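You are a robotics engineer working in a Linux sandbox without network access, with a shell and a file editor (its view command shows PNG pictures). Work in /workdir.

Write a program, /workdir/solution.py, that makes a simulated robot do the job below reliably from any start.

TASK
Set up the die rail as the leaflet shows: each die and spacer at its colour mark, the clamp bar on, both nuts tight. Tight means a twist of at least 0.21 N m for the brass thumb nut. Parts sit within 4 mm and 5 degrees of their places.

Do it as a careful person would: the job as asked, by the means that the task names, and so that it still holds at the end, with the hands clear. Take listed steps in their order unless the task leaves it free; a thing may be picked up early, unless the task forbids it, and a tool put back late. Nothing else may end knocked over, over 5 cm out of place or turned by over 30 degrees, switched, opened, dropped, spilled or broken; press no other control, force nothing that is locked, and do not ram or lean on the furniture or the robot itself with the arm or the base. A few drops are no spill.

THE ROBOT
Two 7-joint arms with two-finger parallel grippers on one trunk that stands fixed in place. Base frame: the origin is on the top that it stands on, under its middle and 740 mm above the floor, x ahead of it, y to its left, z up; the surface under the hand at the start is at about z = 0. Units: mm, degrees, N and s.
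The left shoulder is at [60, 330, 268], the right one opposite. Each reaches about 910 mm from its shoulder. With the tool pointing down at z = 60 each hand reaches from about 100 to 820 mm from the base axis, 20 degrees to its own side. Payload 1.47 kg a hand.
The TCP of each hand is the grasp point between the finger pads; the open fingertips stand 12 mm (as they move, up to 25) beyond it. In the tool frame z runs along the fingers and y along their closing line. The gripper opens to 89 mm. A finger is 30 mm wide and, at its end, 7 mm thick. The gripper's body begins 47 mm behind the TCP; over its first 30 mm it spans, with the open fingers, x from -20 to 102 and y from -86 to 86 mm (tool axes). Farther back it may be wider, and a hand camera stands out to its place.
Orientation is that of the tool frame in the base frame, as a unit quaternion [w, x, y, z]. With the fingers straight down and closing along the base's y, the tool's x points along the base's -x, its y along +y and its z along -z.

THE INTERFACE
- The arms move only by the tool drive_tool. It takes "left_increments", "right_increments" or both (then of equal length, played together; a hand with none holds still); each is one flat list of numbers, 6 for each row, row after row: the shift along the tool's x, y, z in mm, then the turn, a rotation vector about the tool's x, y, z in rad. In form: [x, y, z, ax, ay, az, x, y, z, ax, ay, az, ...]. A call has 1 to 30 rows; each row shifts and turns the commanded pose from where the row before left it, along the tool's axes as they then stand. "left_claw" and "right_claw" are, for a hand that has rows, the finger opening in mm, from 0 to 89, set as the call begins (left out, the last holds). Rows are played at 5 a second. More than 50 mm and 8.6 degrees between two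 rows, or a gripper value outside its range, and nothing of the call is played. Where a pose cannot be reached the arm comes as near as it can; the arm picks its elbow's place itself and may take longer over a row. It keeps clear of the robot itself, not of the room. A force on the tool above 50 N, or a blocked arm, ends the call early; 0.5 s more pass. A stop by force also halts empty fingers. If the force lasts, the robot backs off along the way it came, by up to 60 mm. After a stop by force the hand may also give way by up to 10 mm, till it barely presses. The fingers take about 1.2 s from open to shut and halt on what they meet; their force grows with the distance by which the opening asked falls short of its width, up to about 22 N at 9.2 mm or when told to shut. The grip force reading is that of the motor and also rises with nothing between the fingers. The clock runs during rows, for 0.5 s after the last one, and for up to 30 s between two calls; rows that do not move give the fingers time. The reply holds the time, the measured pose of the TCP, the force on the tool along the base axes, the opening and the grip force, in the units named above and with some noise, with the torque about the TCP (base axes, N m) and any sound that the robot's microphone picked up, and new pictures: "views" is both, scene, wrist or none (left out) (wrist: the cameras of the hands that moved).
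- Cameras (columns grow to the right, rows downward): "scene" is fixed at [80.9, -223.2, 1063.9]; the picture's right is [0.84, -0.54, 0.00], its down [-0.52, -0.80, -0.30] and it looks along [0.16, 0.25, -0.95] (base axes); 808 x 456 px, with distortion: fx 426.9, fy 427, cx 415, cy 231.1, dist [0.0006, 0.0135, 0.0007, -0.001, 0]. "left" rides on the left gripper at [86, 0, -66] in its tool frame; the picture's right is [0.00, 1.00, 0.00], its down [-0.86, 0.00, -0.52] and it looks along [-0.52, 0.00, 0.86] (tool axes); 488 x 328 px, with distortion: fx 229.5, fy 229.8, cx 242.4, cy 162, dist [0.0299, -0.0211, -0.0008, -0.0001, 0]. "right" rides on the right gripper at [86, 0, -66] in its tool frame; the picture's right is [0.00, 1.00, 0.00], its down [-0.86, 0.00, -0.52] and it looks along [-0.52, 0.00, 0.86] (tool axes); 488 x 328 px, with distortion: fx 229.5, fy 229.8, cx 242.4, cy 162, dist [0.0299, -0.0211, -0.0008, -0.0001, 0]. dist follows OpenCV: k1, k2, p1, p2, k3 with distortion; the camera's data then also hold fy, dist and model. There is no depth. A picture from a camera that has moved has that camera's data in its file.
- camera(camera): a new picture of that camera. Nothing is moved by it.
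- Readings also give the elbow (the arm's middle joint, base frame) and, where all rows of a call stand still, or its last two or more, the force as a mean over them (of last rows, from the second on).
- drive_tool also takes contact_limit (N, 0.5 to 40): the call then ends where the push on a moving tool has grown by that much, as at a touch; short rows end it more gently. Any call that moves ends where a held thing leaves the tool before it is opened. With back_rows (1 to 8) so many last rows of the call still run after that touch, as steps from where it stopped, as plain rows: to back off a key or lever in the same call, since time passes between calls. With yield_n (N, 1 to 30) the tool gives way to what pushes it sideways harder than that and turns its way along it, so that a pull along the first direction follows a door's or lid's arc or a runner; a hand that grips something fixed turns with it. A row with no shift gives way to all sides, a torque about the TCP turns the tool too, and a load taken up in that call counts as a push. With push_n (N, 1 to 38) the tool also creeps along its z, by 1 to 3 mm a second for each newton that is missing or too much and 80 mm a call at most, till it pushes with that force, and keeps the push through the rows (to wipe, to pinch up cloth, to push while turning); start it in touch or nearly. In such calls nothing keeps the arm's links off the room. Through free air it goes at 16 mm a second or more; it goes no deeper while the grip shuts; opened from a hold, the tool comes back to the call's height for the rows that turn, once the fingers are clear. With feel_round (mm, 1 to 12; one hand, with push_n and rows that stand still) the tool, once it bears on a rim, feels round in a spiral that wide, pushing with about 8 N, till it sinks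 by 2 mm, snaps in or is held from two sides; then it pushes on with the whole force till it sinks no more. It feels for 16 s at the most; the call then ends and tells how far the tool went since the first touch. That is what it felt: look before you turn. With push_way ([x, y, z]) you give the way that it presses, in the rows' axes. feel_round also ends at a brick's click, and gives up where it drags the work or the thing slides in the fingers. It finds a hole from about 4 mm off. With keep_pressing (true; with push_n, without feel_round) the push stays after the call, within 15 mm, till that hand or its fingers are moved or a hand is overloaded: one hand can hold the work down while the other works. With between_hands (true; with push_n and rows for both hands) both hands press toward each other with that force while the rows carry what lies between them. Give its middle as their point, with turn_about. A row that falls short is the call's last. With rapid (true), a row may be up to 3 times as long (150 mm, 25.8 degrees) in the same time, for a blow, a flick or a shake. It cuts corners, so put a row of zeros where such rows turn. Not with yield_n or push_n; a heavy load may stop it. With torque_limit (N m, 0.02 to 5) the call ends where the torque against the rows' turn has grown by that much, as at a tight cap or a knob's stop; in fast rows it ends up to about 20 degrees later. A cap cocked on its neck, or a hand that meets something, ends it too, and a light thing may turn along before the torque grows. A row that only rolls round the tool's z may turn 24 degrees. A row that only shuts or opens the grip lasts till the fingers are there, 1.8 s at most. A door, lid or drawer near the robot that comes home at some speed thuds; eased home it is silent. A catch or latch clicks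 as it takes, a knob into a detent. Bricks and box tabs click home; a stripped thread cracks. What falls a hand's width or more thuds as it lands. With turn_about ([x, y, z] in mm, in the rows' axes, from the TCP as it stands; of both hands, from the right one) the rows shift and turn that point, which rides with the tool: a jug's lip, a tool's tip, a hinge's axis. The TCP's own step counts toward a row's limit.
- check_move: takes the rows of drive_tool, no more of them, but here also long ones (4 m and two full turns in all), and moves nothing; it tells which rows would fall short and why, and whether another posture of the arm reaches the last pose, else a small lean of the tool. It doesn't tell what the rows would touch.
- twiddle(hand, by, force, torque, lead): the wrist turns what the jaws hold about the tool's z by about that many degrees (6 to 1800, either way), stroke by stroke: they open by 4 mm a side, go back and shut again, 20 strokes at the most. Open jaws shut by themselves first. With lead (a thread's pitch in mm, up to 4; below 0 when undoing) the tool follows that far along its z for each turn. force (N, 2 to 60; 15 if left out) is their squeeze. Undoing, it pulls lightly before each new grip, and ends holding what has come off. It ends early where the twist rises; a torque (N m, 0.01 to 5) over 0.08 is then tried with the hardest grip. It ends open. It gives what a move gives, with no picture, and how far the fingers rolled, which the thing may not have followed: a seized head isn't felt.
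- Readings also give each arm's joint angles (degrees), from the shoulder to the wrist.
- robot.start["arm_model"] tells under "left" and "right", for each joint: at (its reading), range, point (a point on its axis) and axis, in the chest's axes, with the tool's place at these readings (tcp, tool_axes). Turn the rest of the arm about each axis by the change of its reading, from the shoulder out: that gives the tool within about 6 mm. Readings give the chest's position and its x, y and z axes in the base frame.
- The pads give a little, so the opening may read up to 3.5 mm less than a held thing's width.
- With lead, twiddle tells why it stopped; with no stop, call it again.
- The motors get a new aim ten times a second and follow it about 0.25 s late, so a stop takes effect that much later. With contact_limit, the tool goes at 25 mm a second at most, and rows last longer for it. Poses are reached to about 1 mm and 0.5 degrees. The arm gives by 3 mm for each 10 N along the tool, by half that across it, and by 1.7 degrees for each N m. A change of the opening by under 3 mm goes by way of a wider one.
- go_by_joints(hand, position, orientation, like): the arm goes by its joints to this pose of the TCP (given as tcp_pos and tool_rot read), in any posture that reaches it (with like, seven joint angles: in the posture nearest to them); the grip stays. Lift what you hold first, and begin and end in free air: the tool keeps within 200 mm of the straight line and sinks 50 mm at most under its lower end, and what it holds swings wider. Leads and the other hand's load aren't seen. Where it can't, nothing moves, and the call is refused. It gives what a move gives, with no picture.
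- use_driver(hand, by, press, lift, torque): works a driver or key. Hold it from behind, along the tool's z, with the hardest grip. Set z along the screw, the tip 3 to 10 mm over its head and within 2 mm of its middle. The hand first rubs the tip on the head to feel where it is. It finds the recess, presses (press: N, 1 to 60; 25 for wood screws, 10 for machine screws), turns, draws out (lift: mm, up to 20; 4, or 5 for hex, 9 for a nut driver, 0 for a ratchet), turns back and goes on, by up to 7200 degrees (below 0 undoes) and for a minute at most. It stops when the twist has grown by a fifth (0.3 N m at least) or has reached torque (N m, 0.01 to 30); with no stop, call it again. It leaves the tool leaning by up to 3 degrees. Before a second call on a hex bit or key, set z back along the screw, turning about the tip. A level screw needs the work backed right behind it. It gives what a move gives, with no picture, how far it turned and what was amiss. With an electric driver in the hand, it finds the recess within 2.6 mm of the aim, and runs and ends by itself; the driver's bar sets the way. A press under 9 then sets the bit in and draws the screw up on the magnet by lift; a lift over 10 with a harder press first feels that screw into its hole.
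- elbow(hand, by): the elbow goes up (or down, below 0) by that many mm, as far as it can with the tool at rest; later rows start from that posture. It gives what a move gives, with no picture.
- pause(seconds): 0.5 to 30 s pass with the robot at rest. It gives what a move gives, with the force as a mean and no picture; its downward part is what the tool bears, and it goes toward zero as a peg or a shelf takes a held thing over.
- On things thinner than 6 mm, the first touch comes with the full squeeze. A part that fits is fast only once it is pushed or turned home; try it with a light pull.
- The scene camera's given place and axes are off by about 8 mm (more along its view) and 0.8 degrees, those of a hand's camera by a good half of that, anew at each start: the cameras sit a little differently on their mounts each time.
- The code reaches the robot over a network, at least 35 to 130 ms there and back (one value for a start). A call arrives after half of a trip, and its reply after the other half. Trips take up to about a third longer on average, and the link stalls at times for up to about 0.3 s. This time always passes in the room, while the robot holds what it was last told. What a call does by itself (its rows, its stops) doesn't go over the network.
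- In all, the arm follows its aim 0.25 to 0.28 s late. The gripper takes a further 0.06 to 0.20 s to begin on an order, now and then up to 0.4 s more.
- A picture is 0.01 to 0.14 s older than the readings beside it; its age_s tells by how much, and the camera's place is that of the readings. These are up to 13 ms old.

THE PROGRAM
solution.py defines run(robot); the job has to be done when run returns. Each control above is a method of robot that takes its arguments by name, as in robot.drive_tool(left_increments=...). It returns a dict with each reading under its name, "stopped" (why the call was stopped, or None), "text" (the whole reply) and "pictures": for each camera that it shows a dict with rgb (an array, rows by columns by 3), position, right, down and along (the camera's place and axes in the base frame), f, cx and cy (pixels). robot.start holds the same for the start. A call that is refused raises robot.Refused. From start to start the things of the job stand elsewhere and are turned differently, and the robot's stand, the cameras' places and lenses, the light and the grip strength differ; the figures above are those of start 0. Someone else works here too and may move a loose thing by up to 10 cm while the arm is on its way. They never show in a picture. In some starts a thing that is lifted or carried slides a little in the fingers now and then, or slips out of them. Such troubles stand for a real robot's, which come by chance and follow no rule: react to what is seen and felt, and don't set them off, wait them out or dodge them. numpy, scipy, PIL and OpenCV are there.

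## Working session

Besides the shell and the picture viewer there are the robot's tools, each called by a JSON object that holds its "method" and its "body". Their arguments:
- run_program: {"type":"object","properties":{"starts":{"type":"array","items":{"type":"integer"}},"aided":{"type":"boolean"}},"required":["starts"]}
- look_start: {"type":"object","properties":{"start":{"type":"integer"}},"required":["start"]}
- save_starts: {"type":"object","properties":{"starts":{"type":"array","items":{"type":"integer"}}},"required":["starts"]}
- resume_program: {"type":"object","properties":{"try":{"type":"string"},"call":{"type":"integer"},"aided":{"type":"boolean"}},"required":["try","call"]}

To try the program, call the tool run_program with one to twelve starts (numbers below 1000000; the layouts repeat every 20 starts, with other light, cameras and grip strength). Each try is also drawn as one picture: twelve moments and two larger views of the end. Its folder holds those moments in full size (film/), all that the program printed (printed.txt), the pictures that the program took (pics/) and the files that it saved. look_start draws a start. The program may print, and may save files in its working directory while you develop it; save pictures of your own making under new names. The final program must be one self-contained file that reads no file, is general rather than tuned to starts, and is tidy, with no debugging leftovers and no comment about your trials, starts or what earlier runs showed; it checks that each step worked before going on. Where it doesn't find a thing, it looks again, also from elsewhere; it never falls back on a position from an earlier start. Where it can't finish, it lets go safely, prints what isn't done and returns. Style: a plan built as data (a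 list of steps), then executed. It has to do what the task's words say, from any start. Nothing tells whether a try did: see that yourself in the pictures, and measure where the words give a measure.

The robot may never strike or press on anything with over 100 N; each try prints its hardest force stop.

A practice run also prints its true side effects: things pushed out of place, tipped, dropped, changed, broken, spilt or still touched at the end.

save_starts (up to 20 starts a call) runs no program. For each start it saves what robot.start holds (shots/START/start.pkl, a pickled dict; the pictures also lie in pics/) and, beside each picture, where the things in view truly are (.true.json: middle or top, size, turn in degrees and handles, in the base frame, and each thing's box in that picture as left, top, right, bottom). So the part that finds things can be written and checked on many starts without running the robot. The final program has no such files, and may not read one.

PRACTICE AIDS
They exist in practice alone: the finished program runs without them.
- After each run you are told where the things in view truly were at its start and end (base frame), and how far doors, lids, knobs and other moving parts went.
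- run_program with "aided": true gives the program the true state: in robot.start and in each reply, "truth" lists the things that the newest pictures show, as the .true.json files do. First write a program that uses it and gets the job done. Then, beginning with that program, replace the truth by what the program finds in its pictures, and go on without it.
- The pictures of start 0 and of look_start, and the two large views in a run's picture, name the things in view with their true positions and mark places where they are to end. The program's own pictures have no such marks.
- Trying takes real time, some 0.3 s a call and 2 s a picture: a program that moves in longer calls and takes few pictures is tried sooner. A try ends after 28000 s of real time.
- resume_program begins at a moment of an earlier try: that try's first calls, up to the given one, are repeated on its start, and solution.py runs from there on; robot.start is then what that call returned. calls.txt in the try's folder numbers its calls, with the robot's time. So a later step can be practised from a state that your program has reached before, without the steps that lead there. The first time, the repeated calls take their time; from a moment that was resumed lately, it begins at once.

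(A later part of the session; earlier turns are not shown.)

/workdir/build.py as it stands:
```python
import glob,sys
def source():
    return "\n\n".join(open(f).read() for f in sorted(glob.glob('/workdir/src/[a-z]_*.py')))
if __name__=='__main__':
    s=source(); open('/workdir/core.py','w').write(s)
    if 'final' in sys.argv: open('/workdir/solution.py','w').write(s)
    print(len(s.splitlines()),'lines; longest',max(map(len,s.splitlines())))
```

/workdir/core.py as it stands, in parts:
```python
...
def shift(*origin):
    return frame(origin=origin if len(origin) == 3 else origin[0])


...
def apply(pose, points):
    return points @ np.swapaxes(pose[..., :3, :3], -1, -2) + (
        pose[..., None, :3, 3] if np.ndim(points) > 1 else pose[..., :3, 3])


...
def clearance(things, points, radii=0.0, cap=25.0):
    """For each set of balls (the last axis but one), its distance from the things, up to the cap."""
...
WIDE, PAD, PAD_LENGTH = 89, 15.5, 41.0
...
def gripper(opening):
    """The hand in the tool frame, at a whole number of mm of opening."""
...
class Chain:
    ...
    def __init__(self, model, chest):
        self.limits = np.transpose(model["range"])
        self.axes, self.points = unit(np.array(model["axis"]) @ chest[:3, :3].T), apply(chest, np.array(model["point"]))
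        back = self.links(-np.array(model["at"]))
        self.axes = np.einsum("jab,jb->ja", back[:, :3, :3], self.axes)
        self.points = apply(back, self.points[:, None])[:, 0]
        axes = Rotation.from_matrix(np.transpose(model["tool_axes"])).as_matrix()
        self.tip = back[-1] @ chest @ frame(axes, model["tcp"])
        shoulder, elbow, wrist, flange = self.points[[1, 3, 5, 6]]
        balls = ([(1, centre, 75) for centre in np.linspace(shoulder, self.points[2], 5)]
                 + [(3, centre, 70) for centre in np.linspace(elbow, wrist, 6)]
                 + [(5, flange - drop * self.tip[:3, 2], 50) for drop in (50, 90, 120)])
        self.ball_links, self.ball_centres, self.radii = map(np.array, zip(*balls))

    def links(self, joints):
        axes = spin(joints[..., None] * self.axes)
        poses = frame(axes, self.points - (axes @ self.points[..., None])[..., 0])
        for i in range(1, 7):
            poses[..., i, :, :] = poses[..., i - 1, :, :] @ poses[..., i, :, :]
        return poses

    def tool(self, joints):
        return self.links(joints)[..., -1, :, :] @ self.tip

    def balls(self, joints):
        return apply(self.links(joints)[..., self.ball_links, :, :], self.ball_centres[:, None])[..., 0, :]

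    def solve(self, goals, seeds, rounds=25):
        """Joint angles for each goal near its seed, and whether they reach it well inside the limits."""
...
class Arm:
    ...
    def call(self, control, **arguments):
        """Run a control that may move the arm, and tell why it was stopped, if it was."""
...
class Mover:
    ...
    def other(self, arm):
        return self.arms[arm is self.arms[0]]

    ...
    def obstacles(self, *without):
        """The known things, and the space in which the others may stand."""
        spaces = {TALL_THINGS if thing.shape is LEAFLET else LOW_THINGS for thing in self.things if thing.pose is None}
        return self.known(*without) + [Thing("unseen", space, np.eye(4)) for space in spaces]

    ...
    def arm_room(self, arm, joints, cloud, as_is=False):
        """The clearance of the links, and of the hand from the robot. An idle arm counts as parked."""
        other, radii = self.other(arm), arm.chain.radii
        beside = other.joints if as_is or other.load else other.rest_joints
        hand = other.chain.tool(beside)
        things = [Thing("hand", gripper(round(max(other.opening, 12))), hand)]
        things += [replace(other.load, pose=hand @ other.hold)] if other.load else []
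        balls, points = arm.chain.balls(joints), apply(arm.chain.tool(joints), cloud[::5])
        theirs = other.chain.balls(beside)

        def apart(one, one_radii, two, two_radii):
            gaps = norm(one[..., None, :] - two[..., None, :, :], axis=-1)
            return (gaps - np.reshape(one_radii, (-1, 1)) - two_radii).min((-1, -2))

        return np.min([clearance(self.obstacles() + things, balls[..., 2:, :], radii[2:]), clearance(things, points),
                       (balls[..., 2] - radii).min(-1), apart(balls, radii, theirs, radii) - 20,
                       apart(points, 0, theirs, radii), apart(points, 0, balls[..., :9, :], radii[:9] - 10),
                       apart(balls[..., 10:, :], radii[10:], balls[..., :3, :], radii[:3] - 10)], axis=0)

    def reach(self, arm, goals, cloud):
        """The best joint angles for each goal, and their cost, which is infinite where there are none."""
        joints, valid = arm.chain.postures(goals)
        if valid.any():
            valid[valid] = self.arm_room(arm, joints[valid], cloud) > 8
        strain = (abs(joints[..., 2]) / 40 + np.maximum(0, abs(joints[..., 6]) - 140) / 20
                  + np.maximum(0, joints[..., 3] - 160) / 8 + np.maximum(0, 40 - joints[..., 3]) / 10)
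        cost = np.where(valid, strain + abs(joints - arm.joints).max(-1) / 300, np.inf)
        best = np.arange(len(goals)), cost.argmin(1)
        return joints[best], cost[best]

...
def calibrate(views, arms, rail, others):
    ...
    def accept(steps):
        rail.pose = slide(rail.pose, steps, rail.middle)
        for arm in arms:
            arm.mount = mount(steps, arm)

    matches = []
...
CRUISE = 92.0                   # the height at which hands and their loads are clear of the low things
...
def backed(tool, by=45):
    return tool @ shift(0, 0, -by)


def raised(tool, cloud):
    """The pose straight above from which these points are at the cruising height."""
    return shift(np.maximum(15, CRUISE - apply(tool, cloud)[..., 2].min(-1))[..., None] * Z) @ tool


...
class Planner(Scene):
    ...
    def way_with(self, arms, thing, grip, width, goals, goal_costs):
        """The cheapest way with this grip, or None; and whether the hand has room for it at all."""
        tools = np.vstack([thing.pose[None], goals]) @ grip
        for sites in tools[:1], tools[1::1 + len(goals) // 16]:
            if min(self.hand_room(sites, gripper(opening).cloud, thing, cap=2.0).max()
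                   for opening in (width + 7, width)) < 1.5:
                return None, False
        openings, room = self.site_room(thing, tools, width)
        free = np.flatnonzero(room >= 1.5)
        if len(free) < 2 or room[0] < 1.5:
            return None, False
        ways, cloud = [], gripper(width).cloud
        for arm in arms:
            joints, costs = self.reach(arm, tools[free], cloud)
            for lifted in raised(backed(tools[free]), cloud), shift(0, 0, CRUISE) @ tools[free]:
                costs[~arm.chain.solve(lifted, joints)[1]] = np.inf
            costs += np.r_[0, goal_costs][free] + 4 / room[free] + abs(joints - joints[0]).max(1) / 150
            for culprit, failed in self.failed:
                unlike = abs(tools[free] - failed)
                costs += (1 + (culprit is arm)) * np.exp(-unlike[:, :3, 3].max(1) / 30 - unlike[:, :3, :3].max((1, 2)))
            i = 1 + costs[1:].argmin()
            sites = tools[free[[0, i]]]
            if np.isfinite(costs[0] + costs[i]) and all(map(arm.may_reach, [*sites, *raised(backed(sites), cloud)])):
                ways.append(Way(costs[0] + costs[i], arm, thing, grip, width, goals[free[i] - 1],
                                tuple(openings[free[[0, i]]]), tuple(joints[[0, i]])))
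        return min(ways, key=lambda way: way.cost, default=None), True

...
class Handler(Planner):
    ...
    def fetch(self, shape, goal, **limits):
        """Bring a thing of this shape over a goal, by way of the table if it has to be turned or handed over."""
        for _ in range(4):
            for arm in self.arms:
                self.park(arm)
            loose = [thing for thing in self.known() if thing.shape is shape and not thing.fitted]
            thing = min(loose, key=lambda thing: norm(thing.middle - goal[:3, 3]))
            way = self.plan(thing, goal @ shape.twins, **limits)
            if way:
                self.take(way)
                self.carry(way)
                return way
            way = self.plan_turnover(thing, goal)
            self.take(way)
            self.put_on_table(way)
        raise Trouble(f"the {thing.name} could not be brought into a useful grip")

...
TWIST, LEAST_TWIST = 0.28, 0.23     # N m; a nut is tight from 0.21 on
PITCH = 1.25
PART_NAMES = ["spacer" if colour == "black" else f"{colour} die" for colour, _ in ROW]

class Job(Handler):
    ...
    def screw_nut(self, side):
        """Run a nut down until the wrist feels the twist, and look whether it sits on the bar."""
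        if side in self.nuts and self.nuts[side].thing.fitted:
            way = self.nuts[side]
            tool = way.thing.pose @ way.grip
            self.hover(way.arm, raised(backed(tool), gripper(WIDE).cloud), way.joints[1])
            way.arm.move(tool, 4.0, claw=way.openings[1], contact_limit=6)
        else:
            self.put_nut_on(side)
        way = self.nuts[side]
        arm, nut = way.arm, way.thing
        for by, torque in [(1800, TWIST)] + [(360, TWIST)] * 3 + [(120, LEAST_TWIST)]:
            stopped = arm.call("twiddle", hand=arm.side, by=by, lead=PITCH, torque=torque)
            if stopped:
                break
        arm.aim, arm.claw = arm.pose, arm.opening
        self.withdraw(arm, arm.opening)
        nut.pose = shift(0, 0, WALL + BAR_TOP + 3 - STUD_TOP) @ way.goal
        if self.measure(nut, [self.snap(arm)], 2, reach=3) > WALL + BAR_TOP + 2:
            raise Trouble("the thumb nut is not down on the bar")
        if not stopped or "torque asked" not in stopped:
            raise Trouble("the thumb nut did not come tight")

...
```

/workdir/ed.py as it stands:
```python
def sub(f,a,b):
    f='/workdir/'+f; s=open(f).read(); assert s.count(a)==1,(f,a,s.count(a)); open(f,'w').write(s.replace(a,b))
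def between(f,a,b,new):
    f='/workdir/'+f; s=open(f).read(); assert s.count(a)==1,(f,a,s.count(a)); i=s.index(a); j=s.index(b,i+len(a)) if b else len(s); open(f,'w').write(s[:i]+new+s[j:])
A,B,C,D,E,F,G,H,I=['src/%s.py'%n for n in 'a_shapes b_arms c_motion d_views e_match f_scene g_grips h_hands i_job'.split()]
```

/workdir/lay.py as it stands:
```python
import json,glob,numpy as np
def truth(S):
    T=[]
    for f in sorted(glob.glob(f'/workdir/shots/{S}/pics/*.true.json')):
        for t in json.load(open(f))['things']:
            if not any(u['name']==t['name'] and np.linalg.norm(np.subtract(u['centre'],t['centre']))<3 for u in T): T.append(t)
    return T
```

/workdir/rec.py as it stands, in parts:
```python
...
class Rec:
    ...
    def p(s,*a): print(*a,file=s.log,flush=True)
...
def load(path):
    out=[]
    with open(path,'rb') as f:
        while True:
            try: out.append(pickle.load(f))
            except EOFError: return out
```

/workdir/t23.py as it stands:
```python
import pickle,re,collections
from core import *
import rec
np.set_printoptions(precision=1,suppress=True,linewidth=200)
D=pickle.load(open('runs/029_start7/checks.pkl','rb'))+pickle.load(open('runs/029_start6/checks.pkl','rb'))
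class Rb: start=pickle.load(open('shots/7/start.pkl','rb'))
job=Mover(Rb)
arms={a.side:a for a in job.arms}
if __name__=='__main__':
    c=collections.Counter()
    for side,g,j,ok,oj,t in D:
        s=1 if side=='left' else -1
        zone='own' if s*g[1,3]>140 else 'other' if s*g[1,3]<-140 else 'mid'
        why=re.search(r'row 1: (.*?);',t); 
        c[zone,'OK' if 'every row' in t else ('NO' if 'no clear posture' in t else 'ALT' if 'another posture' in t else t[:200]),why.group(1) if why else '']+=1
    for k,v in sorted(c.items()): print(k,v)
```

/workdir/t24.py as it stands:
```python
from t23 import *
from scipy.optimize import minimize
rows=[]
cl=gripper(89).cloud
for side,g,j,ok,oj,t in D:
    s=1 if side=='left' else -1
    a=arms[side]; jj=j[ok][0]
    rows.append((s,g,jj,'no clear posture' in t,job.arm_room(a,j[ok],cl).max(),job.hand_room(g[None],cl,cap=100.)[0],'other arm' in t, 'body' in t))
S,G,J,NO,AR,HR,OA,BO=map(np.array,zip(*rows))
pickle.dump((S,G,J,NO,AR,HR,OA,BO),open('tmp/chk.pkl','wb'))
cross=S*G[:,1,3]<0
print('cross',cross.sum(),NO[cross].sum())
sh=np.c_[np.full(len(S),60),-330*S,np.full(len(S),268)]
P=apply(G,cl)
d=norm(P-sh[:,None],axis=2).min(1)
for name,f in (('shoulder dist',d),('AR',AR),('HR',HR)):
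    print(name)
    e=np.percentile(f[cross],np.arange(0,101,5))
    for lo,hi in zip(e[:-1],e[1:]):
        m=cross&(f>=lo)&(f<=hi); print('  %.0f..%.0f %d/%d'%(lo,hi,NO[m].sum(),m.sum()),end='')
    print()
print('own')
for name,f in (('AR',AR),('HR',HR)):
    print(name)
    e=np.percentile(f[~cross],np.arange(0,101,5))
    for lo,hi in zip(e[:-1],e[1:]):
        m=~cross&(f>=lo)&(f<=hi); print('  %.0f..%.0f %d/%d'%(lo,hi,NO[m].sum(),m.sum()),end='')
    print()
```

```bash
cd /workdir; cat t13.py; cat fake.py | head -60; grep -n "twidd" runs/026_start1/log.txt runs/026_start2/log.txt | cut -c1-420; grep -n "TAKE\|TROUBLE\|IDENT" runs/026_start7/log.txt | cut -c1-220
```

```text
from t10 import *
import fake,os
def scene(S,cls=Planner):
    views,truth,known=world(S); sc=cls(fake.Fake(S)); sc.table.shape,sc.table.pose=known[0].shape,np.eye(4); sc.rail.pose=known[2].pose
    if S in(9,12): [k for k in known if k.shape is LEAFLET][0].pose=dict(pickle.load(open(f'tmp/surv{S}.pkl','rb')))['leaflet']
    f=f'tmp/parts{S}.pkl'
    if not os.path.exists(f):
        out=[]
        for t in truth:
            if shape_of(t['name']) in SH.values():
                vs=[v for v in views if isinstance(v.tag,dict) and v.tag['name']==t['name'] and norm(np.subtract(v.tag['centre'],t['centre']))<15]
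                ev=Evidence(vs,shape_of(t['name']),known); out.append((t['name'],ev.polish(find_attitude(ev,np.array(t['centre']))[0])))
        pickle.dump(out,open(f,'wb'))
    for k in known[3:]+[Thing(n,shape_of(n),p) for n,p in pickle.load(open(f,'rb'))]:
        [t for t in sc.missing() if t.shape is k.shape][0].pose=k.pose
    for a in sc.arms: a.reading=a.robot.put(a.side,a.rest_joints)
    return sc
def show(w):
    if not w: return 'NONE'
    return '%s c%.1f w%d open%s lean %d>%d g%s'%(w.arm.side[0],w.cost,w.width,np.array(w.openings),180-lean(w.thing.pose@w.grip),180-lean(w.goal@w.grip),(w.grip[:3,3]+w.grip[:3,2]*fingertip(w.width)).round(1))
def tryturn(sc,th,goal):
    try: return sc.plan_turnover(th,goal)
    except Trouble: return None
if __name__=='__main__':
  for S in map(int,sys.argv[1:]):
    sc=scene(S); print('start',S)
    jobs=[(die_shape(*ROW[i]),shift(MARKS[i]-1.2-.1*i,0,14),{'steepest':16}) for i in range(8)]+[(BAR,shift(0,STUD_Y,WALL),{'steepest':5})]+[(NUT,shift(s*STUD_X,STUD_Y,50),dict(steepest=5,centred=True)) for s in(-1,1)]
    for shape,place,kw in jobs:
        goal=sc.rail.pose@place; th=min([t for t in sc.things if t.shape is shape and not t.fitted],key=lambda t:norm(t.middle-goal[:3,3])); t0=time.time(); txt=''
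        l=lean(th.pose)
        for k in range(3):
            w=sc.plan(th,goal@shape.twins,**kw)
            if w: break
            w=tryturn(sc,th,goal); txt+=' TURN[%s to %s %d]'%(show(w),w and w.goal[:2,3].round(),lean(w.goal) if w else -1)
            if not w: break
            th.pose=w.goal
        if txt or not w or w.cost>6: print('  ',th.name,'%d'%l,txt,show(w),'%.1fs'%(time.time()-t0),flush=True)
        th.pose=goal; th.fitted=True
"""Development only: a kinematic stand-in for the robot, to test planning without the simulator."""
import pickle,numpy as np
from core import *
import lay
class Fake:
    class Refused(Exception): pass
    def __init__(s,S):
        s.start=pickle.load(open(f'/workdir/shots/{S}/start.pkl','rb')); s.start['truth']=lay.truth(S); s.r=dict(s.start)
        s.ch={h:Chain(s.start['arm_model'][h],shift(s.start['chest position'])) for h in('left','right')}
    def put(s,h,q):
        T=s.ch[h].tool(q); s.r=dict(s.r); s.r[h+'_joint angles']=list(q); s.r[h+'_tcp_pos']=T[:3,3].round(1).tolist(); s.r[h+'_tool_rot']=Rotation.from_matrix(T[:3,:3]).as_quat(scalar_first=True)
        C=T@MOUNT; s.r['pictures']={h:dict(s.start['pictures'][h],position=C[:3,3],right=C[:3,0],down=C[:3,1],along=C[:3,2])}
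        return s.r
    def go_by_joints(s,hand,position,orientation,like): return s.put(hand,np.array(like))
    def drive_tool(s,**kw):
        h='left' if 'left_increments' in kw else 'right'; q=np.array(s.r[h+'_joint angles']); T=s.ch[h].tool(q)
        for row in np.reshape(kw[h+'_increments'],(-1,6)): T=T@frame(spin(np.degrees(row[3:])),row[:3])
        if h+'_claw' in kw: s.r[h+'_grip_width']=kw[h+'_claw']
        return s.put(h,s.ch[h].solve(T[None],q)[0][0])
runs/026_start1/log.txt:409:  414 t877 [0.0+68.6] twidd r by=1800 lead=1.25 torque=0.28 -> [300.2, 227.0, 76.5] F[-0.1, -0.6, -1.2] w45.1 g0.0   t: 877.2
runs/026_start1/log.txt:410:  415 t906 [0.0+28.9] twidd r by=360 lead=1.25 torque=0.28 -> [300.0, 226.9, 76.3] F[-1.1, 1.0, -1.0] w44.9 g0.0   t: 906.3
runs/026_start1/log.txt:411:  416 t935 [0.0+29.8] twidd r by=360 lead=1.25 torque=0.28 -> [299.0, 226.2, 75.5] F[-0.8, 0.3, -0.4] w45.4 g0.1   t: 935.1
runs/026_start1/log.txt:412:  417 t973 [0.0+47.9] twidd r by=360 lead=1.25 torque=0.28 -> [299.9, 225.7, 74.2] F[0.2, -0.1, -0.1] w44.3 g0.0  the twist at the wrist rose to the torque asked for t: 973.0
runs/026_start1/log.txt:436:  436 t1081 [0.0+62.1] twidd l by=1800 lead=1.25 torque=0.28 -> [299.6, -147.4, 76.0] F[0.3, 0.2, 0.1] w42.0 g0.0   t: 1081.2
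runs/026_start1/log.txt:437:  437 t1109 [0.0+26.7] twidd l by=360 lead=1.25 torque=0.28 -> [300.0, -148.0, 75.1] F[-0.5, -0.1, -0.1] w42.0 g0.1   t: 1109.2
runs/026_start1/log.txt:438:  438 t1138 [0.0+36.0] twidd l by=360 lead=1.25 torque=0.28 -> [299.3, -146.6, 73.7] F[-0.7, 0.3, 0.7] w42.0 g0.0   t: 1137.8
runs/026_start1/log.txt:439:  439 t1174 [0.0+47.9] twidd l by=360 lead=1.25 torque=0.28 -> [299.3, -147.2, 73.7] F[-0.1, 0.5, 0.9] w42.0 g0.2  the twist at the wrist rose to the torque asked for t: 1174.2
runs/026_start2/log.txt:392:  361 t853 [0.0+63.7] twidd r by=1800 lead=1.25 torque=0.28 -> [299.3, 276.9, 75.2] F[0.3, -0.4, 0.0] w45.1 g0.1   t: 852.6
runs/026_start2/log.txt:393:  362 t891 [0.0+37.0] twidd r by=360 lead=1.25 torque=0.28 -> [299.4, 276.7, 73.1] F[1.3, 0.0, 1.0] w44.8 g0.1   t: 890.7
runs/026_start2/log.txt:394:  363 t920 [0.0+35.3] twidd r by=360 lead=1.25 torque=0.28 -> [299.3, 276.4, 70.9] F[0.6, 0.4, -1.0] w44.8 g0.0   t: 920.3
runs/026_start2/log.txt:395:  364 t949 [0.0+39.9] twidd r by=360 lead=1.25 torque=0.28 -> [299.0, 277.2, 70.3] F[0.0, -0.6, 0.3] w45.3 g0.1  the twist at the wrist rose to the torque asked for t: 949.2
runs/026_start2/log.txt:419:  383 t1058 [0.0+59.8] twidd l by=1800 lead=1.25 torque=0.28 -> [299.6, -96.8, 77.1] F[-0.4, 0.4, 0.0] w42.7 g0.1   t: 1057.5
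runs/026_start2/log.txt:420:  384 t1086 [0.0+28.0] twidd l by=360 lead=1.25 torque=0.28 -> [299.6, -96.7, 76.5] F[-0.5, 0.6, 1.0] w42.7 g0.0   t: 1085.5
runs/026_start2/log.txt:421:  385 t1114 [0.0+29.1] twidd l by=360 lead=1.25 torque=0.28 -> [300.4, -97.9, 75.5] F[-0.6, 0.3, -0.2] w42.7 g0.0   t: 1113.7
runs/026_start2/log.txt:422:  386 t1142 [0.0+30.4] twidd l by=360 lead=1.25 torque=0.28 -> [299.5, -96.7, 73.7] F[0.5, 0.2, -0.1] w42.7 g0.0   t: 1141.9
runs/026_start2/log.txt:423:  387 t1164 [0.0+26.6] twidd l by=120 lead=1.25 torque=0.23 -> [299.0, -97.3, 73.1] F[0.2, 0.5, -1.1] w42.7 g0.1  the twist at the wrist rose to the torque asked for t: 1164.1
39:IDENT [ 300. -271.   30.] blue die -> ['blue die at [ 300.5 -269.7   19.7] yaw -154.8 lean 93.2 | err [ 0.5  0.3 -0.3] dyaw 0.2 tilt 93']
44:IDENT [ 415. -250.   30.] red die -> ['red die at [ 415.7 -252.8   25.7] yaw 32.9 lean 0.0 | err [-0.3 -0.8 -0.3] dyaw -0.1 tilt 0']
50:IDENT [213. 177.  27.] purple die -> ['green die at [211.  178.8  25.4] yaw 125.1 lean 0.0 | err [ 0.  -0.2 -0.6] dyaw -0.9 tilt 0']
55:IDENT [265. 234.  24.] spacer -> ['spacer at [262.6 238.8  15.5] yaw -57.1 lean 90.8 | err [ 0.6 -0.2  0.5] dyaw 38.9 tilt 90']
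62:IDENT [ 101. -177.   29.] yellow die -> ['yellow die at [  99.8 -176.3   26.9] yaw -40.0 lean 0.0 | err [-0.2  0.7  0.9] dyaw 0.0 tilt 0']
69:IDENT [453. 259.  26.] white die -> ['white die at [450.6 260.1  26.2] yaw 67.9 lean 0.0 | err [-0.4  0.1  0.2] dyaw -0.1 tilt 0']
74:IDENT [465.  45.  18.] thumb nut -> ['thumb nut at [465.2  45.   16.4] yaw 112.8 lean 0.0 | err [ 0.2 -0.  -0.6] dyaw 48.8 tilt 0']
79:IDENT [332. 345.  35.] purple die -> ['purple die at [331.3 343.6  36.2] yaw 85.2 lean 0.0 | err [ 0.3 -0.4  0.2] dyaw -0.8 tilt 0']
85:IDENT [ 465. -343.   28.] spacer -> ['spacer at [ 463.3 -346.7   30.4] yaw 95.8 lean 0.0 | err [-0.7  0.3  0.4] dyaw 0.8 tilt 0']
91:IDENT [492. 110.  15.] thumb nut -> ['thumb nut at [491.5 107.2  10.6] yaw 144.5 lean 0.0 | err [ 0.5  0.2 -0.4] dyaw -72.5 tilt 0']
99:TAKE blue die at [ 300.5 -269.7   19.7] yaw -154.8 lean 93.2 | err [ 0.5  0.3 -0.3] dyaw 0.2 tilt 93 left c10.8 w60 open[71 67] lean 48>45 g[-0.  -4.2 14.7] goal [460. 500.   0.]
125:IDENT [460. 500.  26.] blue die -> ['blue die at [458.9 501.2  25.9] yaw 29.8 lean 0.0 | err [-0.1 -0.8 -0.1] dyaw -0.2 tilt 0']
127:TAKE blue die at [458.9 501.2  25.9] yaw 29.8 lean 0.0 | err [-0.1 -0.8 -0.1] dyaw -0.2 tilt 0 left c2.2 w24 open[40 40] lean 0>0 g[-0.  0. 24.] goal [324.86 108.98  14.  ]
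155:TAKE white die at [450.6 260.1  26.2] yaw 67.9 lean 0.0 | err [-0.4  0.1  0.2] dyaw -0.1 tilt 0 left c3.3 w24 open[40 35] lean 0>0 g[-2.5  0.  24. ] goal [324.85  65.42  14.  ]
183:TAKE spacer at [262.6 238.8  15.5] yaw -57.1 lean 90.8 | err [ 0.6 -0.2  0.5] dyaw 38.9 tilt 90 right c7.1 w40 open[56 56] lean 0>0 g[ 8. -0. 15.] goal [ 430.   -502.68   15.  ]
208:IDENT [ 440. -520.   15.] spacer -> ['spacer at [ 440.3 -520.    15.6] yaw -110.0 lean 89.7 | err [0.3 0.  0.6] dyaw -50.0 tilt 90']
210:TAKE spacer at [ 463.3 -346.7   30.4] yaw 95.8 lean 0.0 | err [-0.7  0.3  0.4] dyaw 0.8 tilt 0 right c3.2 w24 open[40 35] lean 0>0 g[ 0. -0. 21.] goal [324.84  37.75  14.  ]
239:TAKE red die at [ 415.7 -252.8   25.7] yaw 32.9 lean 0.0 | err [-0.3 -0.8 -0.3] dyaw -0.1 tilt 0 right c2.1 w24 open[40 40] lean 0>0 g[-0.  0. 24.] goal [324.84  -2.95  14.  ]
268:TAKE green die at [211.  178.8  25.4] yaw 125.1 lean 0.0 | err [ 0.  -0.2 -0.6] dyaw -0.9 tilt 0 right c2.3 w24 open[40 40] lean 0>0 g[-0.  0. 24.] goal [324.83 -45.59  14.  ]
277:TROUBLE the right hand fell short of its goal ['seat', 'fetch', 'take', 'take', 'move']
279:TROUBLE the right hand fell short of its goal ['recover', 'free_hands', 'move']
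281:TROUBLE the right hand fell short of its goal ['recover', 'free_hands', 'move']
283:TROUBLE the right hand fell short of its goal ['recover', 'free_hands', 'move']
285:TROUBLE the right hand fell short of its goal ['recover', 'free_hands', 'move']
287:TROUBLE the right hand fell short of its goal ['recover', 'free_hands', 'move']
289:TROUBLE the right hand fell short of its goal ['recover', 'free_hands', 'move']
291:TROUBLE the right hand fell short of its goal ['recover', 'free_hands', 'move']
```

```bash
cd /workdir; cat > t22.py <<'E'
import rec,sys,numpy as np
for s in (1,2):
    L=rec.load(f'runs/026_start{s}/rec.pkl')
    for i,(name,kw,r) in enumerate(L):
        if name=='twiddle':
            if kw['by']==1800: p=L[i-2][2]; print('  before',p[kw['hand']+'_tcp_pos'])
            print(kw['by'],r[kw['hand']+'_tcp_pos'],[l for l in r['text'].split('\n') if not l.startswith(('left_','right_','chest','t:'))],[k for k in r if not k.startswith(('left_','right_','chest'))])
E
python3 t22.py; sed -n 398,416p runs/026_start1/log.txt | cut -c1-330
```

```text
  before [299.5, 226.2, 89.5]
1800 [300.2, 227.0, 76.5] ['fingers rolled: 1140.0', 'strokes: 7'] ['stopped', 'text', 't', 'fingers rolled', 'strokes', 'truth', 'pictures']
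360 [300.0, 226.9, 76.3] ['fingers rolled: 360.0', 'strokes: 3'] ['stopped', 'text', 't', 'fingers rolled', 'strokes', 'truth', 'pictures']
360 [299.0, 226.2, 75.5] ['fingers rolled: 360.0', 'strokes: 3'] ['stopped', 'text', 't', 'fingers rolled', 'strokes', 'truth', 'pictures']
360 [299.9, 225.7, 74.2] ['fingers rolled: 314.0', 'strokes: 4', 'stopped: the twist at the wrist rose to the torque asked for'] ['stopped', 'text', 't', 'fingers rolled', 'strokes', 'truth', 'pictures']
  before [301.0, -146.9, 88.3]
1800 [299.6, -147.4, 76.0] ['fingers rolled: 1180.0', 'strokes: 7'] ['stopped', 'text', 't', 'fingers rolled', 'strokes', 'truth', 'pictures']
360 [300.0, -148.0, 75.1] ['fingers rolled: 360.0', 'strokes: 3'] ['stopped', 'text', 't', 'fingers rolled', 'strokes', 'truth', 'pictures']
360 [299.3, -146.6, 73.7] ['fingers rolled: 360.0', 'strokes: 3'] ['stopped', 'text', 't', 'fingers rolled', 'strokes', 'truth', 'pictures']
360 [299.3, -147.2, 73.7] ['fingers rolled: 273.0', 'strokes: 4', 'stopped: the twist at the wrist rose to the torque asked for'] ['stopped', 'text', 't', 'fingers rolled', 'strokes', 'truth', 'pictures']
  before [300.7, 276.8, 89.3]
1800 [299.3, 276.9, 75.2] ['fingers rolled: 1160.0', 'strokes: 7'] ['stopped', 'text', 't', 'fingers rolled', 'strokes', 'truth', 'pictures']
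360 [299.4, 276.7, 73.1] ['fingers rolled: 360.0', 'strokes: 4'] ['stopped', 'text', 't', 'fingers rolled', 'strokes', 'truth', 'pictures']
360 [299.3, 276.4, 70.9] ['fingers rolled: 360.0', 'strokes: 4'] ['stopped', 'text', 't', 'fingers rolled', 'strokes', 'truth', 'pictures']
360 [299.0, 277.2, 70.3] ['fingers rolled: 315.0', 'strokes: 4', 'stopped: the twist at the wrist rose to the torque asked for'] ['stopped', 'text', 't', 'fingers rolled', 'strokes', 'truth', 'pictures']
  before [300.3, -96.0, 88.8]
1800 [299.6, -96.8, 77.1] ['fingers rolled: 1060.0', 'strokes: 7'] ['stopped', 'text', 't', 'fingers rolled', 'strokes', 'truth', 'pictures']
360 [299.6, -96.7, 76.5] ['fingers rolled: 360.0', 'strokes: 3'] ['stopped', 'text', 't', 'fingers rolled', 'strokes', 'truth', 'pictures']
360 [300.4, -97.9, 75.5] ['fingers rolled: 360.0', 'strokes: 3'] ['stopped', 'text', 't', 'fingers rolled', 'strokes', 'truth', 'pictures']
360 [299.5, -96.7, 73.7] ['fingers rolled: 360.0', 'strokes: 3'] ['stopped', 'text', 't', 'fingers rolled', 'strokes', 'truth', 'pictures']
120 [299.0, -97.3, 73.1] ['fingers rolled: 46.0', 'strokes: 2', 'stopped: the twist at the wrist rose to the torque asked for'] ['stopped', 'text', 't', 'fingers rolled', 'strokes', 'truth', 'pictures']
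  405 t786 [1.3+2.9] drive r right=[0.2, -0.2, 45.3, -0.0, 0.0, 5.6] contact_limit=6 -> [473.0, 167.3, 34.3] F[0.3, 0.2, -0.1] w45.4 g0.2   
  406 t788 [0.0+2.1] drive r right=[0.0, 0.0, 0.0, 0.0, 0.0, 0.0] right_claw=0.0 -> [473.0, 167.5, 35.1] F[-0.3, 0.4, 0.1] w30.0 g27.3   
  407 t791 [0.0+4.3] drive r right=[0.0, 0.0, -15.0, -0.0, -0.0, -0.0] contact_limit=18 -> [472.6, 167.0, 49.1] F[-0.1, 0.4, -0.1] w30.0 g28.1   
  408 t793 [0.1+2.4] drive r right=[0.0, 0.0, -77.6, -0.0, -0.0, -0.0] -> [472.8, 166.5, 126.7] F[0.6, -0.9, -1.2] w30.0 g28.0   
  409 t794 [0.0+1.8] drive r right=[0.0, 0.0, 0.0, 0.0, 0.0, 0.0] views=wrist -> [472.7, 166.4, 126.4] F[-0.5, 0.1, -0.2] w30.0 g27.8   
held thumb nut at [472.6 166.5 103.1] yaw 137.4 lean 0.2 | err [-0.4  0.5  0.1] dyaw -16.6 tilt 0
  410 t795 [0.2+2.0] go_by r position=[299.7, 226.8, 126.3] -> [299.5, 226.4, 126.8] F[1.6, -0.3, -0.8] w30.0 g28.3 1.0  
  411 t796 [0.0+1.8] drive r right=[0.0, 0.0, 0.0, 0.0, 0.0, 0.0] views=wrist -> [299.7, 226.3, 126.5] F[0.2, 0.0, -1.0] w30.0 g27.4   
held thumb nut at [299.7 226.4 103.2] yaw 149.7 lean 0.1 | err [-0.3  0.4  0.2] dyaw -16.3 tilt 0
  412 t799 [0.2+3.5] drive r right=[-0.0, -0.0, 37.0, -0.0, -0.0, 0.0] contact_limit=4 -> [299.5, 226.2, 89.5] F[-0.1, 0.0, -0.7] w30.0 g28.5   
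  413 t810 [0.0+12.6] drive r right=[0.0, 0.0, 0.0, 0.0, 0.0, 0.0] push_n=8 push_way=[1.2258707102025542e-16, -3.6724053440194792e-19, 0.999999999999978] feel_round=3 -> [299.7, 226.2, 80.9] F[0.5, 0.7, 1.4] w30.0 g27.7  stopped in row 8 (right hand): it sank and bears again, or is held from two sides; the commanded pose is now 
  414 t877 [0.0+68.6] twidd r by=1800 lead=1.25 torque=0.28 -> [300.2, 227.0, 76.5] F[-0.1, -0.6, -1.2] w45.1 g0.0   t: 877.2
  415 t906 [0.0+28.9] twidd r by=360 lead=1.25 torque=0.28 -> [300.0, 226.9, 76.3] F[-1.1, 1.0, -1.0] w44.9 g0.0   t: 906.3
  416 t935 [0.0+29.8] twidd r by=360 lead=1.25 torque=0.28 -> [299.0, 226.2, 75.5] F[-0.8, 0.3, -0.4] w45.4 g0.1   t: 935.1
  417 t973 [0.0+47.9] twidd r by=360 lead=1.25 torque=0.28 -> [299.9, 225.7, 74.2] F[0.2, -0.1, -0.1] w44.3 g0.0  the twist at the wrist rose to the torque asked for t: 973.0
  418 t974 [0.0+1.2] drive r right=[0.0, 0.0, 0.0, 0.0, 0.0, 0.0] right_claw=44.3 -> [299.9, 225.7, 74.2] F[-0.4, 0.8, -1.4] w44.3 g0.0   
  419 t977 [0.0+2.0] drive r right=[0.0, 0.0, -45.0, -0.0, -0.0, 0.0] contact_limit=8 -> [298.7, 224.0, 118.6] F[0.3, -0.1, 0.9] w44.3 g0.0   
  420 t978 [0.0+0.9] drive r right=[-0.3, -0.3, -15.0, -0.0, -0.0, 0.0] right_claw=89.0 -> [299.3, 224.0, 132.1] F[-0.6, -0.5, 0.0] w88.8 g0.0   
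  421 t979 [0.0+1.6] drive r right=[0.0, 0.0, 0.0, 0.0, 0.0, 0.0] views=wrist -> [299.3, 224.0, 132.0] F[0.0, 0.3, 0.0] w88.8 g0.0   
```

```bash
cd /workdir; cat > e1.py <<'E'
from ed import *
sub(B,"""        self.ball_links, self.ball_centres, self.radii = map(np.array, zip(*balls))
""","""        self.ball_links, self.ball_centres, self.radii = map(np.array, zip(*balls))
        self.housing = shoulder + 12 * Z + np.outer((-53, 53), self.axes[1])    # the shoulder motor's two ends
""")
between(C,"        theirs = other.chain.balls(beside)","    def reach",'''        theirs, housing = other.chain.balls(beside), apply(other.chain.links(beside)[0], other.chain.housing)

        def apart(one, one_radii, two, two_radii):
            gaps = norm(one[..., None, :] - two[..., None, :, :], axis=-1)
            return (gaps - np.reshape(one_radii, (-1, 1)) - two_radii).min((-1, -2))

        open_hand = apply(arm.chain.tool(joints), gripper(WIDE).corners)
        return np.min([clearance(self.obstacles() + things, balls[..., 2:, :], radii[2:]), clearance(things, points),
                       (balls[..., 2] - radii).min(-1), apart(balls, radii, theirs, radii) - 20,
                       apart(balls, radii, housing, 82), apart(open_hand, 0, housing, 82),
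                       apart(points, 0, theirs, radii), apart(points, 0, balls[..., :9, :], radii[:9] - 10),
                       apart(balls[..., 10:, :], radii[10:], balls[..., :3, :], radii[:3] - 10)], axis=0)

''')
sub(G,"""            for lifted in raised(backed(tools[free]), cloud), shift(0, 0, CRUISE) @ tools[free]:
                costs[~arm.chain.solve(lifted, joints)[1]] = np.inf
""","""            for lifted in passed[1:]:
                if np.isfinite(costs[0]):
                    above, valid = arm.chain.solve(lifted, joints)
                    costs[~valid | (self.arm_room(arm, above, cloud) < 8)] = np.inf
""")
sub(G,"""        ways, cloud = [], gripper(width).cloud
""","""        ways, cloud = [], gripper(width).cloud
        passed = np.array([tools[free], raised(backed(tools[free]), cloud), shift(0, 0, CRUISE) @ tools[free]])
""")
sub(G,"""            sites = tools[free[[0, i]]]
            if np.isfinite(costs[0] + costs[i]) and all(map(arm.may_reach, [*sites, *raised(backed(sites), cloud)])):
""","""            if np.isfinite(costs[0] + costs[i]) and all(map(arm.may_reach, [*passed[::-1, 0], *passed[::-1, i]])):
""")
sub(G,"""        for arm in arms:
            costs += ((norm((places - arm.chain.points[0])[:, :2], axis=1) - 430) / 150) ** 2
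""","""        for arm in self.arms:
            distances = norm((places - arm.chain.points[0])[:, :2], axis=1)
            costs += (arm in arms) * ((distances - 430) / 150) ** 2 + np.maximum(0, 290 - distances) / 25
""")
between(I,"        for by, torque in [(1800","        arm.aim, arm.claw",'''        rolled, stopped = 0, None
        while not stopped and rolled < THREAD + 1200:
            torque = TWIST if rolled < THREAD + 600 else LEAST_TWIST
            stopped = arm.call("twiddle", hand=arm.side, by=720, lead=PITCH, torque=torque)
            rolled += max(arm.reading["fingers rolled"], 180)
''')
sub(I,"PITCH = 1.25\n","PITCH, THREAD = 1.25, 2300          # mm for each turn; degrees from the stud's tip down to the bar\n")
E
python3 e1.py; python3 build.py; export OMP_NUM_THREADS=1 OPENBLAS_NUM_THREADS=1
sed -i 's/^def scene(S/Arm.may_reach=lambda s,g:True\ndef scene(S/' t13.py
python3 t24.py | sed -n 4,5p
(timeout 560 python3 t13.py 0 1 2 3 4 5 6 7 8 9 > tmp/p1.txt 2>&1 &  timeout 560 python3 t13.py 10 11 12 13 14 15 16 17 18 19 > tmp/p2.txt 2>&1; wait); cat tmp/p1.txt tmp/p2.txt | cut -c1-260
```

```text
1756 lines; longest 120
AR
  -141..-66 83/84  -66..-55 83/83  -55..-47 83/83  -47..-37 83/84  -37..-28 75/83  -28..-21 68/83  -21..-14 63/84  -14..-7 45/83  -7..-1 28/83  -1..5 13/84  5..12 3/84  12..18 0/83  18..25 4/667  25..25 3/595  25..25 3/595  25..25 3/595  25..25 3/595  25..25 3/595  25..25 3/595  25..25 3/595
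Traceback (most recent call last):
  File "/workdir/t13.py", line 27, in <module>
    sc=scene(S); print('start',S)
  File "/workdir/t13.py", line 5, in scene
    views,truth,known=world(S); sc=cls(fake.Fake(S)); sc.table.shape,sc.table.pose=known[0].shape,np.eye(4); sc.rail.pose=known[2].pose
                      ~~~~~^^^
  File "/workdir/t9.py", line 4, in world
    views,truth,arms,rail=calibrated(S); vs=[v for v in views if v.tag in('survey','rail')]
                          ~~~~~~~~~~^^^
  File "/workdir/ds.py", line 36, in calibrated
    views,truth,arms=load(path(S)); f=f'/workdir/tmp/cal{S}.pkl'
                          ~~~~^^^
  File "/workdir/ds.py", line 17, in path
    def path(S): return sorted(glob.glob(f'/workdir/runs/*_start{S}/set.pkl'))[-1]
                        ~~~~~~~~~~~~~~~~~~~~~~~~~~~~~~~~~~~~~~~~~~~~~~~~~~~~~~^^^^
IndexError: list index out of range
Traceback (most recent call last):
  File "/workdir/t13.py", line 27, in <module>
    sc=scene(S); print('start',S)
  File "/workdir/t13.py", line 5, in scene
    views,truth,known=world(S); sc=cls(fake.Fake(S)); sc.table.shape,sc.table.pose=known[0].shape,np.eye(4); sc.rail.pose=known[2].pose
                      ~~~~~^^^
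  File "/workdir/t9.py", line 4, in world
    views,truth,arms,rail=calibrated(S); vs=[v for v in views if v.tag in('survey','rail')]
                          ~~~~~~~~~~^^^
  File "/workdir/ds.py", line 36, in calibrated
    views,truth,arms=load(path(S)); f=f'/workdir/tmp/cal{S}.pkl'
                          ~~~~^^^
  File "/workdir/ds.py", line 17, in path
    def path(S): return sorted(glob.glob(f'/workdir/runs/*_start{S}/set.pkl'))[-1]
                        ~~~~~~~~~~~~~~~~~~~~~~~~~~~~~~~~~~~~~~~~~~~~~~~~~~~~~~^^^^
IndexError: list index out of range
```

```bash
cd /workdir; ls runs/*/set.pkl tmp/parts*; cat lay.py; cat t9.py | head -20; python3 -c "
import lay
for t in lay.truth(4): print(t)"
```

```text
runs/006_start14/set.pkl
runs/006_start4/set.pkl
runs/007_start12/set.pkl
runs/007_start13/set.pkl
runs/007_start16/set.pkl
runs/007_start18/set.pkl
runs/007_start19/set.pkl
runs/007_start3/set.pkl
runs/007_start7/set.pkl
runs/007_start9/set.pkl
tmp/parts12.pkl
tmp/parts13.pkl
tmp/parts14.pkl
tmp/parts16.pkl
tmp/parts18.pkl
tmp/parts19.pkl
tmp/parts3.pkl
tmp/parts4.pkl
tmp/parts7.pkl
tmp/parts9.pkl
import json,glob,numpy as np
def truth(S):
    T=[]
    for f in sorted(glob.glob(f'/workdir/shots/{S}/pics/*.true.json')):
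        for t in json.load(open(f))['things']:
            if not any(u['name']==t['name'] and np.linalg.norm(np.subtract(u['centre'],t['centre']))<3 for u in T): T.append(t)
    return T
from t6 import *
SH={c:die_shape(c,l) for c,l in ROW}; SH['nut']=NUT
def world(S):
    views,truth,arms,rail=calibrated(S); vs=[v for v in views if v.tag in('survey','rail')]
    known=[Thing('table',find_table(vs),np.eye(4)),TR,rail]
    for t in truth:
        if t['name'] in('die block','bar rest','clamp bar','leaflet'):
            u=upright(t)
            known.append(u)
    return views,truth,known
if __name__=='__main__':
  rnd=np.random.default_rng(0)
  for S in map(int,sys.argv[1:]):
    views,truth,known=world(S); tags=[]
    for v in views:
        if isinstance(v.tag,dict) and v.tag not in tags and 'clamp' not in v.tag['name']: tags.append(v.tag)
    for t in tags:
        vs=[v for v in views if v.tag==t]; row=[]; t0=time.time()
        for n,sh in SH.items():
            ev=Evidence(vs,sh,known); pose,sc=find_attitude(ev,np.array(t['centre'])+rnd.normal(size=3)*3); ag=ev.agreement(pose[None])[0]
{'name': 'green-marked die', 'centre': [153.0, 168.0, 26.0], 'size': [35.0, 40.0, 52.0], 'yaw': 138.0, 'tilt': 0, 'foot_top_z': [0.0, 52.0]}
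{'name': 'gap spacer', 'centre': [331.0, 302.0, 20.0], 'size': [30.0, 40.0, 40.0], 'yaw': -115.0, 'tilt': 0, 'foot_top_z': [0.0, 40.0], 'box': [393, 29, 439, 67]}
{'name': 'purple-marked die', 'centre': [374.0, 126.0, 25.0], 'size': [40.0, 40.0, 52.0], 'yaw': 4.0, 'tilt': 36, 'foot_top_z': [-8.0, 58.0], 'box': [274, 63, 307, 100]}
{'name': 'white-marked die', 'centre': [545.0, 251.0, 13.0], 'size': [25.0, 40.0, 52.0], 'yaw': -3.0, 'tilt': 90, 'foot_top_z': [0.0, 25.0], 'box': [328, 158, 357, 187]}
{'name': 'yellow-marked die', 'centre': [163.0, -260.0, 26.0], 'size': [30.0, 40.0, 52.0], 'yaw': -35.0, 'tilt': 0, 'foot_top_z': [0.0, 52.0]}
{'name': 'blue-marked die', 'centre': [258.0, -345.0, 26.0], 'size': [60.0, 40.0, 52.0], 'yaw': 0.0, 'tilt': 0, 'foot_top_z': [0.0, 52.0]}
{'name': 'gap spacer', 'centre': [469.0, -330.0, 19.0], 'size': [30.0, 40.0, 40.0], 'yaw': -157.0, 'tilt': 34, 'foot_top_z': [-8.0, 47.0], 'box': [-2, 122, 38, 149]}
{'name': 'red-marked die', 'centre': [520.0, -347.0, 18.0], 'size': [50.0, 40.0, 52.0], 'yaw': 172.0, 'tilt': 103, 'foot_top_z': [-8.0, 43.0], 'box': [0, 146, 47, 178]}
{'name': 'clamp bar', 'centre': [410.0, -110.0, 36.0], 'size': [406.0, 24.0, 43.0], 'yaw': -90.0, 'tilt': 0, 'foot_top_z': [14.0, 57.0], 'box': [8, 94, 266, 116]}
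{'name': 'brass thumb nut', 'centre': [497.0, 13.0, 11.0], 'size': [30.0, 30.0, 22.0], 'yaw': 89.0, 'tilt': 0, 'foot_top_z': [0.0, 22.0], 'box': [210, 142, 227, 160]}
{'name': 'brass thumb nut', 'centre': [487.0, -165.0, 17.0], 'size': [30.0, 30.0, 22.0], 'yaw': 150.0, 'tilt': 0, 'foot_top_z': [6.0, 28.0], 'box': [107, 137, 127, 155]}
{'name': 'die block', 'centre': [386.0, 184.0, 10.0], 'size': [72.0, 280.0, 20.0], 'yaw': -86.0, 'tilt': 0, 'foot_top_z': [0.0, 20.0], 'box': [295, -9, 361, 166]}
{'name': 'bar rest', 'centre': [439.0, -110.0, 8.0], 'size': [260.0, 102.0, 16.0], 'yaw': -90.0, 'tilt': 0, 'foot_top_z': [0.0, 16.0], 'box': [58, 86, 222, 144]}
{'name': 'leaflet', 'centre': [633.0, -107.0, 133.0], 'size': [420.0, 193.0, 265.0], 'yaw': -91.0, 'tilt': 0, 'foot_top_z': [0.0, 265.0], 'box': [-11, 163, 275, 333]}
{'name': 'die block', 'centre': [380.0, -432.0, 10.0], 'size': [72.0, 280.0, 20.0], 'yaw': -93.0, 'tilt': 0, 'foot_top_z': [0.0, 20.0], 'box': [-11, 133, 1, 162]}
```

```bash
cd /workdir; export OMP_NUM_THREADS=1 OPENBLAS_NUM_THREADS=1
(timeout 560 python3 t13.py 3 4 7 9 12 > tmp/p1.txt 2>&1 &  timeout 560 python3 t13.py 13 14 16 18 19 > tmp/p2.txt 2>&1; wait); cat tmp/p1.txt tmp/p2.txt | cut -c1-260
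```

```text
start 3
   green die 59  l c8.2 w24 open[35 40] lean 59>0 g[-7.5  0.  33. ] 3.4s
start 4
   white die 89  TURN[l c9.3 w24 open[35 40] lean 44>45 g[-3.2  0.  32.7] to [500. 360.] 0] l c4.6 w24 open[40 31] lean 0>0 g[-5.  0. 24.] 6.6s
   red die 101  TURN[r c8.0 w50 open[57 66] lean 11>56 g[-0. -5. 26.] to [ 408. -593.] 33] r c3.4 w24 open[40 40] lean 33>0 g[-0.  0. 24.] 3.4s
   green die 0  r c7.3 w24 open[40 31] lean 15>15 g[ 7.   0.  28.9] 5.6s
   yellow die 0  TURN[r c8.3 w30 open[46 46] lean 29>30 g[ 0.   9.2 15.1] to [160. -60.] 0] r c5.1 w24 open[40 31] lean 0>0 g[-2.5  0.  24. ] 20.7s
start 7
   blue die 92  TURN[l c10.7 w60 open[71 67] lean 47>45 g[-0.  -4.2 14.7] to [570. 360.] 0] l c2.1 w24 open[40 40] lean 0>0 g[-0.  0. 24.] 3.5s
   spacer 90  TURN[r c7.2 w40 open[56 56] lean 0>0 g[ 8. -0. 15.] to [ 420. -503.] 89] TURN[r c9.0 w24 open[40 40] lean 45>45 g[-1.8  0.  32.4] to [ 430. -520.] 0] r c4.3 w24 open[40 31] lean 0>0 g[-2.5  0.  24. ] 18.2s
   yellow die 0  TURN[l c5.6 w30 open[46 46] lean 14>15 g[-0.  -6.  13.1] to [570. 340.] 0] l c4.6 w24 open[40 31] lean 0>0 g[ 2.5  0.  24. ] 20.6s
start 9
   blue die 0  r c7.4 w24 open[40 40] lean 14>15 g[ 3.   0.  34.1] 1.2s
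   yellow die 0  r c7.4 w24 open[40 31] lean 0>0 g[-2.5  0.  24. ] 4.7s
start 12
   green die 0  TURN[r c6.9 w35 open[51 51] lean 30>30 g[-0.  -9.2 15.1] to [ 510. -460.] 0] r c3.8 w24 open[40 31] lean 0>0 g[ 0.  0. 21.] 26.1s
   spacer 0  l c10.2 w24 open[40 35] lean 14>15 g[ 4.2 -0.  26.1] 4.3s
   purple die 34  TURN[l c4.8 w40 open[56 56] lean 4>30 g[-0.  -7.  13.9] to [410. 560.] 0] l c2.7 w24 open[40 35] lean 0>0 g[-0.  0. 24.] 11.8s
start 13
   red die 102  TURN[r c9.4 w50 open[61 66] lean 57>45 g[-0.  -2.1 16.8] to [ 510. -480.] 0] r c2.3 w24 open[40 40] lean 0>0 g[-0.  0. 24.] 4.8s
   green die 0  r c7.8 w24 open[40 31] lean 15>15 g[ 0.6  0.  33.4] 6.2s
   yellow die 0  TURN[r c8.5 w30 open[46 46] lean 29>30 g[-0.  -9.2 15.1] to [170. -60.] 0] r c4.4 w24 open[40 31] lean 0>0 g[ 2.5  0.  24. ] 18.1s
   thumb nut 59  TURN[l c8.6 w29 open[45 40] lean 14>45 g[ 0.  -2.8 15.3] to [470. 480.] 0] l c3.9 w29 open[36 45] lean 0>0 g[ 0.  -0.   3.1] 6.1s
start 14
   spacer 32  l c9.8 w24 open[31 40] lean 35>15 g[ 9.8 -0.  27.7] 3.2s
   green die 0  l c8.8 w24 open[40 31] lean 14>15 g[ 0.6  0.  33.4] 5.0s
   yellow die 0  TURN[NONE to None -1] NONE 43.0s
   purple die 33  l c8.6 w24 open[40 31] lean 36>15 g[ 3.8  0.  31.2] 2.9s
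start 16
   green die 0  TURN[l c8.8 w24 open[40 40] lean 30>30 g[ 7.5  0.  28. ] to [170.  60.] 0] r c3.6 w24 open[40 31] lean 0>0 g[-0.  0. 21.] 20.9s
   thumb nut 57  TURN[l c8.4 w29 open[45 40] lean 14>45 g[ 1.4 -2.4 15.3] to [430. 560.] 0] l c3.6 w29 open[36 45] lean 0>0 g[ 0.  -0.   3.1] 5.2s
start 18
   red die 102  TURN[l c10.1 w50 open[61 61] lean 42>59 g[-0.  -4.4 17.7] to [ 480. -420.] 0] r c2.3 w24 open[40 40] lean 0>0 g[-0.  0. 24.] 2.6s
   green die 0  r c7.1 w24 open[40 31] lean 14>15 g[-0.6  0.  33.4] 4.2s
   yellow die 0  TURN[r c8.0 w30 open[46 46] lean 29>30 g[-0.  -9.2 15.1] to [160. -60.] 0] r c4.5 w24 open[40 31] lean 0>0 g[ 2.5  0.  24. ] 19.9s
start 19
   spacer 89  TURN[l c13.5 w40 open[47 56] lean 29>30 g[ 1.9 -0.   7.3] to [ 460. -130.] 89] TURN[r c11.1 w24 open[40 40] lean 45>45 g[-1.8  0.  32.4] to [ 380. -510.] 0] r c4.2 w24 open[40 31] lean 0>0 g[ 2.5  0.  24. ] 12.7s
   green die 0  TURN[r c7.8 w35 open[51 51] lean 29>30 g[ 0.   9.2 15.1] to [ 480. -430.] 0] r c3.6 w24 open[40 31] lean 0>0 g[-0.  0. 24.] 19.1s
   yellow die 0  r c7.2 w24 open[40 35] lean 15>15 g[ 7.8  0.  26. ] 5.1s
```

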